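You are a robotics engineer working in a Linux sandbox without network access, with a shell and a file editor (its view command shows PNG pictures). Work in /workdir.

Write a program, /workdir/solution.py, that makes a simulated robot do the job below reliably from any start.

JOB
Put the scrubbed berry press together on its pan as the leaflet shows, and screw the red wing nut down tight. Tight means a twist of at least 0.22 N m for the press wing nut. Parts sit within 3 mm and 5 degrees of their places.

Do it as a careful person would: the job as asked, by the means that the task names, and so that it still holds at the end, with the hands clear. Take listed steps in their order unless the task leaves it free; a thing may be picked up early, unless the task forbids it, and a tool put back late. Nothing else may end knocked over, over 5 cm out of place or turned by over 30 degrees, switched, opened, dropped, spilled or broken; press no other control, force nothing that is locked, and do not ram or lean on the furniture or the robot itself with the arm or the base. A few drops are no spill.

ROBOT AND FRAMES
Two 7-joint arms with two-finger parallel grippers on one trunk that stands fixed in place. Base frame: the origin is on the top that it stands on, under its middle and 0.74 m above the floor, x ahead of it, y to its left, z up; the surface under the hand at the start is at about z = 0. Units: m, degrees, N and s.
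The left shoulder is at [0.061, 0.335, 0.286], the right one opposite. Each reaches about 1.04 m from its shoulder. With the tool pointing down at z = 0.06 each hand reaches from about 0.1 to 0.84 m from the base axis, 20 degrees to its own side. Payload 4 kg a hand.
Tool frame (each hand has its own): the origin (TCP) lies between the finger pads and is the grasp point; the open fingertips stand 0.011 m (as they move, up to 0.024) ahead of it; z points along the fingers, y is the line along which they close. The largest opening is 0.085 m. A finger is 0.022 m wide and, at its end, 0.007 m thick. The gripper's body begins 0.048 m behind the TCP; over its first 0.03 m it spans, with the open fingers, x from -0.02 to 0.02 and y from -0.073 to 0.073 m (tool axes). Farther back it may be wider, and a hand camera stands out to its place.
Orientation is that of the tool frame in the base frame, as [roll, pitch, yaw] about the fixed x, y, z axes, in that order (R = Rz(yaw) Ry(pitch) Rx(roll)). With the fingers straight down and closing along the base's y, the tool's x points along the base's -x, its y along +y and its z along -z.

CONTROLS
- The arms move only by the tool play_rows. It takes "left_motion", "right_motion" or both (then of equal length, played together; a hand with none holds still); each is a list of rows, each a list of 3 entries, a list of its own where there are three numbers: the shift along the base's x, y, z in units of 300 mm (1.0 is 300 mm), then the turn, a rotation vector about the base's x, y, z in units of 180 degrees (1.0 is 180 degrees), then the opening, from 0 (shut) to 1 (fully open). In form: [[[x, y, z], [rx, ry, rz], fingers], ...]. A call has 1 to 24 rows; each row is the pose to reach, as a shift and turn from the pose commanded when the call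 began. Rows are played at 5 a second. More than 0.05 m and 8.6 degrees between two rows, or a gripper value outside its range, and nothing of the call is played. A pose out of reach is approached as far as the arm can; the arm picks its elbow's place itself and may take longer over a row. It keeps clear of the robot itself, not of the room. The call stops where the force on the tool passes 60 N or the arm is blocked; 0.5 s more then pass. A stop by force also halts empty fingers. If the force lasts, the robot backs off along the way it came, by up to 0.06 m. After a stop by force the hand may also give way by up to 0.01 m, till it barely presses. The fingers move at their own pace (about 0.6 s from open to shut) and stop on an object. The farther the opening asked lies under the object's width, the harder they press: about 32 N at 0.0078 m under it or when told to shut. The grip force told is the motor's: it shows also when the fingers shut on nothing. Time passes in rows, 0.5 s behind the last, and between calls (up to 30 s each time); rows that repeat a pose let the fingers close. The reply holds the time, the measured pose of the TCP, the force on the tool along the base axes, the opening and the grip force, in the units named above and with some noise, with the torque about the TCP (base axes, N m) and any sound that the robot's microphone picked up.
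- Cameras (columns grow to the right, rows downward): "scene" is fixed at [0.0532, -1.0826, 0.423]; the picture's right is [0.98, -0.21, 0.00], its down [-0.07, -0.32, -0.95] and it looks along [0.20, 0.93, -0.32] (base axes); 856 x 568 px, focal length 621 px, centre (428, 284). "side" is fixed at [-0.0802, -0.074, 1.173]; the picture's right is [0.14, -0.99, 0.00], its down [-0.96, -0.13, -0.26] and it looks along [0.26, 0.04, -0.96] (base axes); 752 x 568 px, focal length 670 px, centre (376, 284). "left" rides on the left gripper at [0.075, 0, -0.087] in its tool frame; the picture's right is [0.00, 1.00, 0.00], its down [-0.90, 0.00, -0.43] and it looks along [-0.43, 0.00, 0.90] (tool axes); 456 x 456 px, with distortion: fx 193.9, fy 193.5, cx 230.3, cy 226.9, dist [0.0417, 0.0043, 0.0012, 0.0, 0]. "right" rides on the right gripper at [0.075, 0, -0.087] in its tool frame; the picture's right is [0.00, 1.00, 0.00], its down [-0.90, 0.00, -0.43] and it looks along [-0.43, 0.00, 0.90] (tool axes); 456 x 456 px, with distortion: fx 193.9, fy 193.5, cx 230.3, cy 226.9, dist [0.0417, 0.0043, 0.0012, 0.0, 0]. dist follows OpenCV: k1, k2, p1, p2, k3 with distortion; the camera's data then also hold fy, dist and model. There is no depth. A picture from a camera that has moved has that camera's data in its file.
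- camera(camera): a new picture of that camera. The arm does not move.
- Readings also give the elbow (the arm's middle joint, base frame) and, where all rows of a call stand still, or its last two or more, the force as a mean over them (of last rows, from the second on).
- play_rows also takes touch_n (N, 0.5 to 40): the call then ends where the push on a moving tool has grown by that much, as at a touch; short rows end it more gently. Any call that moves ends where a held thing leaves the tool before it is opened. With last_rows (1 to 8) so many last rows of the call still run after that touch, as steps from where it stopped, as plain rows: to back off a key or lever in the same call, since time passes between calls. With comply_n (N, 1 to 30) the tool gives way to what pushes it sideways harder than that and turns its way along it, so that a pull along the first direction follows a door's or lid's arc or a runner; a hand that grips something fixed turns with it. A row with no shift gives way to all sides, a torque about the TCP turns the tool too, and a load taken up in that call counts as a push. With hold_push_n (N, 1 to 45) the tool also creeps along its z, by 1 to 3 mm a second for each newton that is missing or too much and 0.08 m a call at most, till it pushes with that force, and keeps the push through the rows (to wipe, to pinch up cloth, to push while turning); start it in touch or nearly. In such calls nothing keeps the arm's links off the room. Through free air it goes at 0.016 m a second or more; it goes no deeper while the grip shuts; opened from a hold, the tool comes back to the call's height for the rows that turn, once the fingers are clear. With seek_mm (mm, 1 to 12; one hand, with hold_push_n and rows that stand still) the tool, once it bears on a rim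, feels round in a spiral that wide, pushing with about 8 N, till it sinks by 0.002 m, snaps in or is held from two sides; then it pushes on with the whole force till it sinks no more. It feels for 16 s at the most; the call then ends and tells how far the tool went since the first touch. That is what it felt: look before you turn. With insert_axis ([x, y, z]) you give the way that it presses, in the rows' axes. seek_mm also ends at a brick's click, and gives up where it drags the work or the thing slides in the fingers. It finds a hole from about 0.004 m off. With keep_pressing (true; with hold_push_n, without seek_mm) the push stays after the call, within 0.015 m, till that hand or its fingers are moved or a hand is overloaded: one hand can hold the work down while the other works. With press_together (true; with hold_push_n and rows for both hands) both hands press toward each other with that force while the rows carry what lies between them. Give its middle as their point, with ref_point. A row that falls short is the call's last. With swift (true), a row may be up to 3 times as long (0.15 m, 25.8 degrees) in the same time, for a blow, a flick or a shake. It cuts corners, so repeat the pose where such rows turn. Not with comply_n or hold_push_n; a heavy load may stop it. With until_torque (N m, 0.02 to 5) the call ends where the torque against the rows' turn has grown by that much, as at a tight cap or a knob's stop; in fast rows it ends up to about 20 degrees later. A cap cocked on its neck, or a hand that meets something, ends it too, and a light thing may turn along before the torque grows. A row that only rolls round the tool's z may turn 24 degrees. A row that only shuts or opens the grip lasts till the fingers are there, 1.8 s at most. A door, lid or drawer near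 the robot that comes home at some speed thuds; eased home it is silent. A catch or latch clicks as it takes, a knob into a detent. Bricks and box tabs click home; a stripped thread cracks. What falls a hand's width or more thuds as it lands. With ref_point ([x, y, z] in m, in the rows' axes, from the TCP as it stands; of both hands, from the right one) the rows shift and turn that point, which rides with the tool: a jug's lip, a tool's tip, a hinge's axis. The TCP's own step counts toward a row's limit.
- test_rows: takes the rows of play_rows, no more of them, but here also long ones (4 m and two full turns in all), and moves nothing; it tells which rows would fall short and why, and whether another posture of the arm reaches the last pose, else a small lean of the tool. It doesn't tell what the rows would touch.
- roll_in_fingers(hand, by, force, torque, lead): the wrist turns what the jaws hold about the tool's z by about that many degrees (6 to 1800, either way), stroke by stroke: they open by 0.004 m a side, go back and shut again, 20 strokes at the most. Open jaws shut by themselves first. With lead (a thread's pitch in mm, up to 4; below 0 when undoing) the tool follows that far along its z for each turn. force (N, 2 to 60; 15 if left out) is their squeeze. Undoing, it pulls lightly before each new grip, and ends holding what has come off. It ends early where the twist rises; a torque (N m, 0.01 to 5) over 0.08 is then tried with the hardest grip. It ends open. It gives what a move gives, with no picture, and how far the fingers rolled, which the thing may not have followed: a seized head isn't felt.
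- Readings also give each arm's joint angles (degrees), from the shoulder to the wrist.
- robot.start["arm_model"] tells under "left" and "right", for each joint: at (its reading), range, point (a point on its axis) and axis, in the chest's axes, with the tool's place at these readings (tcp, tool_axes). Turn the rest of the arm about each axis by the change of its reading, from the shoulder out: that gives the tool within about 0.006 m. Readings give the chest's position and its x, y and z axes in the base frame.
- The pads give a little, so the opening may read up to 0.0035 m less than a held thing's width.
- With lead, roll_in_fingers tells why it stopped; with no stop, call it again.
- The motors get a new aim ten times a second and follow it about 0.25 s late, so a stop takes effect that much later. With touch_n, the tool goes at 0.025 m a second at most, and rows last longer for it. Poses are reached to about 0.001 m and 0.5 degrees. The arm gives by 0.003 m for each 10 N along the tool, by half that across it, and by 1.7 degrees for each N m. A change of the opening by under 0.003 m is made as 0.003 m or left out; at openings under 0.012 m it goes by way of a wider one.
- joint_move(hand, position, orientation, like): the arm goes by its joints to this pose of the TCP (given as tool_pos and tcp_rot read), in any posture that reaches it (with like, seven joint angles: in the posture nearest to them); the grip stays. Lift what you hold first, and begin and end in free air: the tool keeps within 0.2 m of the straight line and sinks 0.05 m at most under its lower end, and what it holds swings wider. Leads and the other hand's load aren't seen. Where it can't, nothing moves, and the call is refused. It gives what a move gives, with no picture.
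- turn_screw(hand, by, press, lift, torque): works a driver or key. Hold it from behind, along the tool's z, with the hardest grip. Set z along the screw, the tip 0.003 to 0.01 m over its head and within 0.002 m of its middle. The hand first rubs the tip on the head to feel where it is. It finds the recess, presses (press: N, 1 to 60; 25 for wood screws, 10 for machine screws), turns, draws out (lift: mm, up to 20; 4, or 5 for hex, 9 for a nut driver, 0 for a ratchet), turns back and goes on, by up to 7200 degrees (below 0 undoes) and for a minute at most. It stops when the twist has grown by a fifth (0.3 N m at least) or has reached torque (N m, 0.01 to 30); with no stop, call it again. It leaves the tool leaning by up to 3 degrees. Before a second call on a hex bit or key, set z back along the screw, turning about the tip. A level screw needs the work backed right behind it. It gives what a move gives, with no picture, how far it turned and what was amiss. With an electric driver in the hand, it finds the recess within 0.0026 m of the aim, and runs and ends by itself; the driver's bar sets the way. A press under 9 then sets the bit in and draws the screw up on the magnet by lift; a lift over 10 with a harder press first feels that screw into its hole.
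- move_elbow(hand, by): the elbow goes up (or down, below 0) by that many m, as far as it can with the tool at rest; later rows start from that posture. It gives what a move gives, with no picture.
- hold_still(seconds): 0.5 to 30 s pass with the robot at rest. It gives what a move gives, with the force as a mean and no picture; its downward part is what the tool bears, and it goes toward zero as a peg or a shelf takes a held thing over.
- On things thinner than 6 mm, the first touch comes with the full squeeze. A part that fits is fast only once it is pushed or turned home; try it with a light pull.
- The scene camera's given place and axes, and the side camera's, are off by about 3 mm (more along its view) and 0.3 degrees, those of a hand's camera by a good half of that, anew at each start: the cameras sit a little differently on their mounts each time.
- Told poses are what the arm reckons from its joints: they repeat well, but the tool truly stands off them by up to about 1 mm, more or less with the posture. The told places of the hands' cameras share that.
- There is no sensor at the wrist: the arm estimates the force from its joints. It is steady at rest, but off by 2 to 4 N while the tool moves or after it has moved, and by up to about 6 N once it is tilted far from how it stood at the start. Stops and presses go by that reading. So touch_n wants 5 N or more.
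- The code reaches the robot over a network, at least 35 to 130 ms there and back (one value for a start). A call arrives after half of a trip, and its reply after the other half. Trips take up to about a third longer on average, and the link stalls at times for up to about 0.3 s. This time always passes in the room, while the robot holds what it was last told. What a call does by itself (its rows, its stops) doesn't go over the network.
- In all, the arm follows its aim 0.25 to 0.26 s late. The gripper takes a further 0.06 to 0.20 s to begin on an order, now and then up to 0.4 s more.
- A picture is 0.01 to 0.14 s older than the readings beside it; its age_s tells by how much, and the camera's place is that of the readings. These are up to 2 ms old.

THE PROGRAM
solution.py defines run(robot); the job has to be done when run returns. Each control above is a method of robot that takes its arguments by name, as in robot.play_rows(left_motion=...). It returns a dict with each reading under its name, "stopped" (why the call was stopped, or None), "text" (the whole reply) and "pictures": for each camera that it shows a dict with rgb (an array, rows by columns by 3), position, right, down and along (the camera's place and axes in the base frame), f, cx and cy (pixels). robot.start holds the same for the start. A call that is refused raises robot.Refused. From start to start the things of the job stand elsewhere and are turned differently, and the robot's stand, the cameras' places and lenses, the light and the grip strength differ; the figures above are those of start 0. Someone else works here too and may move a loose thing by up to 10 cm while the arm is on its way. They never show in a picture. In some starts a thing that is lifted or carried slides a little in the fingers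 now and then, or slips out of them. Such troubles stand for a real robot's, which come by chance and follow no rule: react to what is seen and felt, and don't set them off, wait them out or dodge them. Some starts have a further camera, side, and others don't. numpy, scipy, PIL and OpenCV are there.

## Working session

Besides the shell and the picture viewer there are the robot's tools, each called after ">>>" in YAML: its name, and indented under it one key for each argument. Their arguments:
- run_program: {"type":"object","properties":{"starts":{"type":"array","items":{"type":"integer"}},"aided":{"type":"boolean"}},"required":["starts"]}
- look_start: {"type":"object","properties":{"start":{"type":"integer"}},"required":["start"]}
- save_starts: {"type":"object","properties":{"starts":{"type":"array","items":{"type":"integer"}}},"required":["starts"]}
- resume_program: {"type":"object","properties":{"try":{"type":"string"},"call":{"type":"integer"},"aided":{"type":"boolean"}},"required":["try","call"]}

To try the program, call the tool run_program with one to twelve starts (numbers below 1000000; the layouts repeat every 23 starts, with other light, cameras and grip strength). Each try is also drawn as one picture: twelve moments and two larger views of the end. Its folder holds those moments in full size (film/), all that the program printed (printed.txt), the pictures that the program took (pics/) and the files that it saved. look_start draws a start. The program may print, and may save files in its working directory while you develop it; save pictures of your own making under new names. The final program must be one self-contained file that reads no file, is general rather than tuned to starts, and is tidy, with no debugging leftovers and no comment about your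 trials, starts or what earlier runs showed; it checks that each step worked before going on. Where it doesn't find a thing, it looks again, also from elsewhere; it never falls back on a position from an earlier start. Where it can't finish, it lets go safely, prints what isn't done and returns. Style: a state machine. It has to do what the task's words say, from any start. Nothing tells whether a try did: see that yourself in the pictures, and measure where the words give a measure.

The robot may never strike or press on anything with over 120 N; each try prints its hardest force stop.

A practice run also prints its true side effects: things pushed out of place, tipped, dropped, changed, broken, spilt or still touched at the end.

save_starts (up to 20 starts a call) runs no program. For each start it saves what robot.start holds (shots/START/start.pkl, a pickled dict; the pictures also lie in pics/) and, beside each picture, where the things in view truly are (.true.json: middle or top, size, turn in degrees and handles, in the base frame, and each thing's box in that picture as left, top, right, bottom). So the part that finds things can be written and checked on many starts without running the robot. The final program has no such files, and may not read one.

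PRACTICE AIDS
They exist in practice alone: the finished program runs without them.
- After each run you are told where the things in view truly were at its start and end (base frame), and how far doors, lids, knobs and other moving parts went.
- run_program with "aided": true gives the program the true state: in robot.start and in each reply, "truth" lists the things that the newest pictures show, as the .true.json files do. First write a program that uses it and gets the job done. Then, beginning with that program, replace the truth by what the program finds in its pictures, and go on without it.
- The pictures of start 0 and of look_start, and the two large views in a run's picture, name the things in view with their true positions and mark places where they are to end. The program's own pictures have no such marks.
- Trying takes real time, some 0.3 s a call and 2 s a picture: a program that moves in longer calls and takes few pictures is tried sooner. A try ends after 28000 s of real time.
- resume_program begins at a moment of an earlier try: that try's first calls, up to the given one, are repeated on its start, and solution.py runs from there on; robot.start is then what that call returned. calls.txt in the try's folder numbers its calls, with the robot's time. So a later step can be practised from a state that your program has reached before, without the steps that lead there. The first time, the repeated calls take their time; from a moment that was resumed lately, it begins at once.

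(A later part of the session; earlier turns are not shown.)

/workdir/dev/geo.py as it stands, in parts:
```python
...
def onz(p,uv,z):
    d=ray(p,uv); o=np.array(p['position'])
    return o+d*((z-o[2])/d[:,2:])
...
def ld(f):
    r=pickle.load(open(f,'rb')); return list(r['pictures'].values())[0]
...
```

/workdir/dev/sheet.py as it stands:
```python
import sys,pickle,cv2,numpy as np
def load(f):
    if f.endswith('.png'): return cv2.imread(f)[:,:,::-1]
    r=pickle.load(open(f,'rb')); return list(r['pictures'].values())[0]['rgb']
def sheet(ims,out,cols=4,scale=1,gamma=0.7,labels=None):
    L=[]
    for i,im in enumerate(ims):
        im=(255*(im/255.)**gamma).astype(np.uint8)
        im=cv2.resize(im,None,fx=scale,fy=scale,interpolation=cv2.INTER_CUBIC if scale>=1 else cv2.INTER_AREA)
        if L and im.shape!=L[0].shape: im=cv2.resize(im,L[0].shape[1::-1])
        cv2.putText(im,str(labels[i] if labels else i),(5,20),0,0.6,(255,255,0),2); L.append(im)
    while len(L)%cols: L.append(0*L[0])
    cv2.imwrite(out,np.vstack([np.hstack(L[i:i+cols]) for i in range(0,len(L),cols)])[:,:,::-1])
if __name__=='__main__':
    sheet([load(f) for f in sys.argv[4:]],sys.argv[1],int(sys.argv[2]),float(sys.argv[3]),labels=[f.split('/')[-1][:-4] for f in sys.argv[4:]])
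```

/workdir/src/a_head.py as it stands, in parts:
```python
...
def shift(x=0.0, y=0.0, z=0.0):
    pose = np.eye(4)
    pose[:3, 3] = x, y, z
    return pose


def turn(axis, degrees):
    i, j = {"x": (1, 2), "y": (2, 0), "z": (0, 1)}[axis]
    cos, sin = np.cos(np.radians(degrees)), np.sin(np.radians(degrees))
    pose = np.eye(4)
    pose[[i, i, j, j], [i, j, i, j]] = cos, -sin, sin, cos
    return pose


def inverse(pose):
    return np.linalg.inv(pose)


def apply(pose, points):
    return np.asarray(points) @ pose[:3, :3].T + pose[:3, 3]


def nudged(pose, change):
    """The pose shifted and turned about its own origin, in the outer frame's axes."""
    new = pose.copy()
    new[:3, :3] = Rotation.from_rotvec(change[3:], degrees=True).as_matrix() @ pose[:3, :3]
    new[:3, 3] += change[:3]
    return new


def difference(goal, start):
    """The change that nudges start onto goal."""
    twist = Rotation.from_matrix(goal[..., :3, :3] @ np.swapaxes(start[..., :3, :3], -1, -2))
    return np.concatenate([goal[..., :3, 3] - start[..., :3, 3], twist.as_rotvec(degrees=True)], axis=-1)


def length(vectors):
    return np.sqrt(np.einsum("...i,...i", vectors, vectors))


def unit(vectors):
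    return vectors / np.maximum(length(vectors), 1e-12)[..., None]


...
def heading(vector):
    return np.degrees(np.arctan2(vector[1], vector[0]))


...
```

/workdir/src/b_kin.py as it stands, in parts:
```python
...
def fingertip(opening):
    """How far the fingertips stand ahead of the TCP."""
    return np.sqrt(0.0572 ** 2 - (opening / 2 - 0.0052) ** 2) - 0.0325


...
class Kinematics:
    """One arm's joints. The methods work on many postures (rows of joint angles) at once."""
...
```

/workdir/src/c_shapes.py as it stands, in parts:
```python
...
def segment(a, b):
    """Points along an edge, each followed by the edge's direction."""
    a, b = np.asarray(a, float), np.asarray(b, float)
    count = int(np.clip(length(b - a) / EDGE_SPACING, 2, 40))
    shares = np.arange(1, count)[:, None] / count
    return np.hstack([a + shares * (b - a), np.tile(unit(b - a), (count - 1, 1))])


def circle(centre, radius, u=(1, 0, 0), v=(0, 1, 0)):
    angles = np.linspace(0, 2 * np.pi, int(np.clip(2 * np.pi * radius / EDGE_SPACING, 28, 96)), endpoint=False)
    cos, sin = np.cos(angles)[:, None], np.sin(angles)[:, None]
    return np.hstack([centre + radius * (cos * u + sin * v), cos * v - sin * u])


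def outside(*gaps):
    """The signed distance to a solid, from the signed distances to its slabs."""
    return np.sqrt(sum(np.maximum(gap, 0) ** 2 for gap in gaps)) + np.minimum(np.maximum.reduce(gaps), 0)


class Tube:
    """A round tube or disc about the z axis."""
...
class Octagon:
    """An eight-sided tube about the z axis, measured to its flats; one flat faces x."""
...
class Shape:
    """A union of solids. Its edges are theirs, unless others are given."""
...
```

View /workdir/v/a.png

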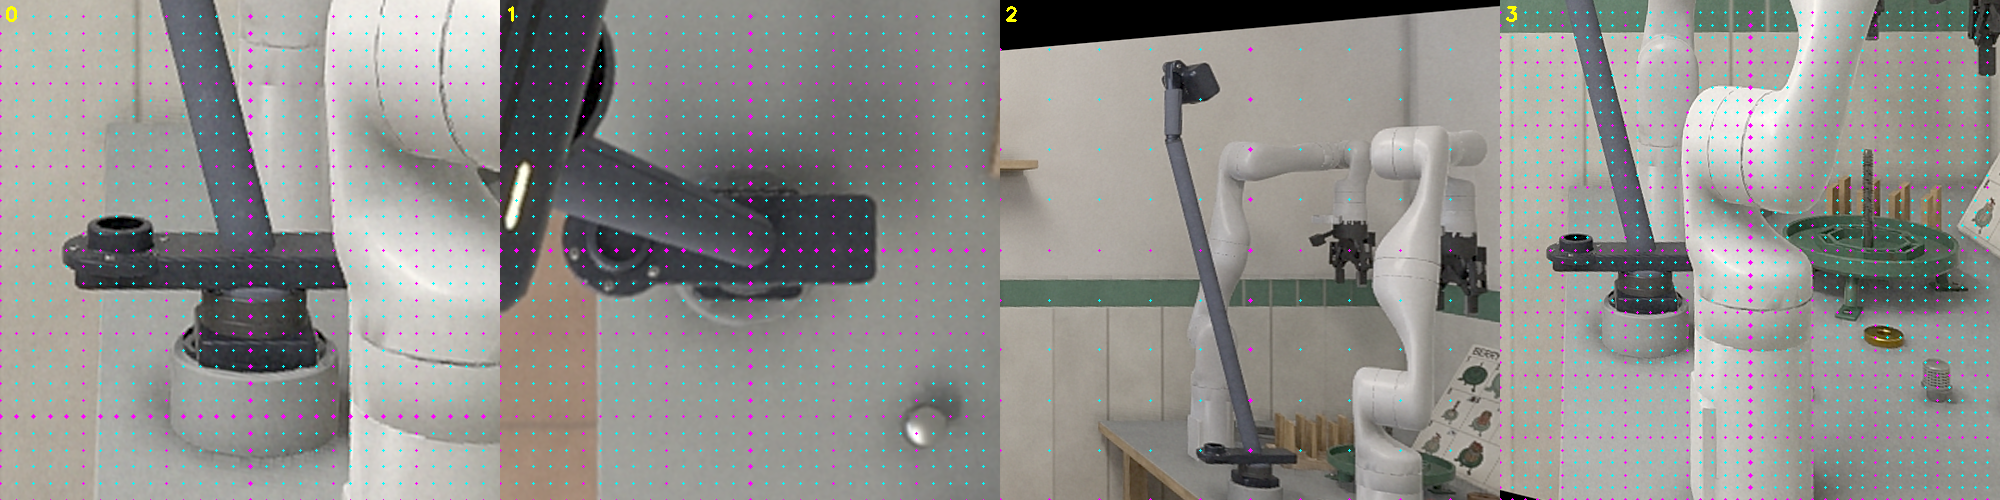

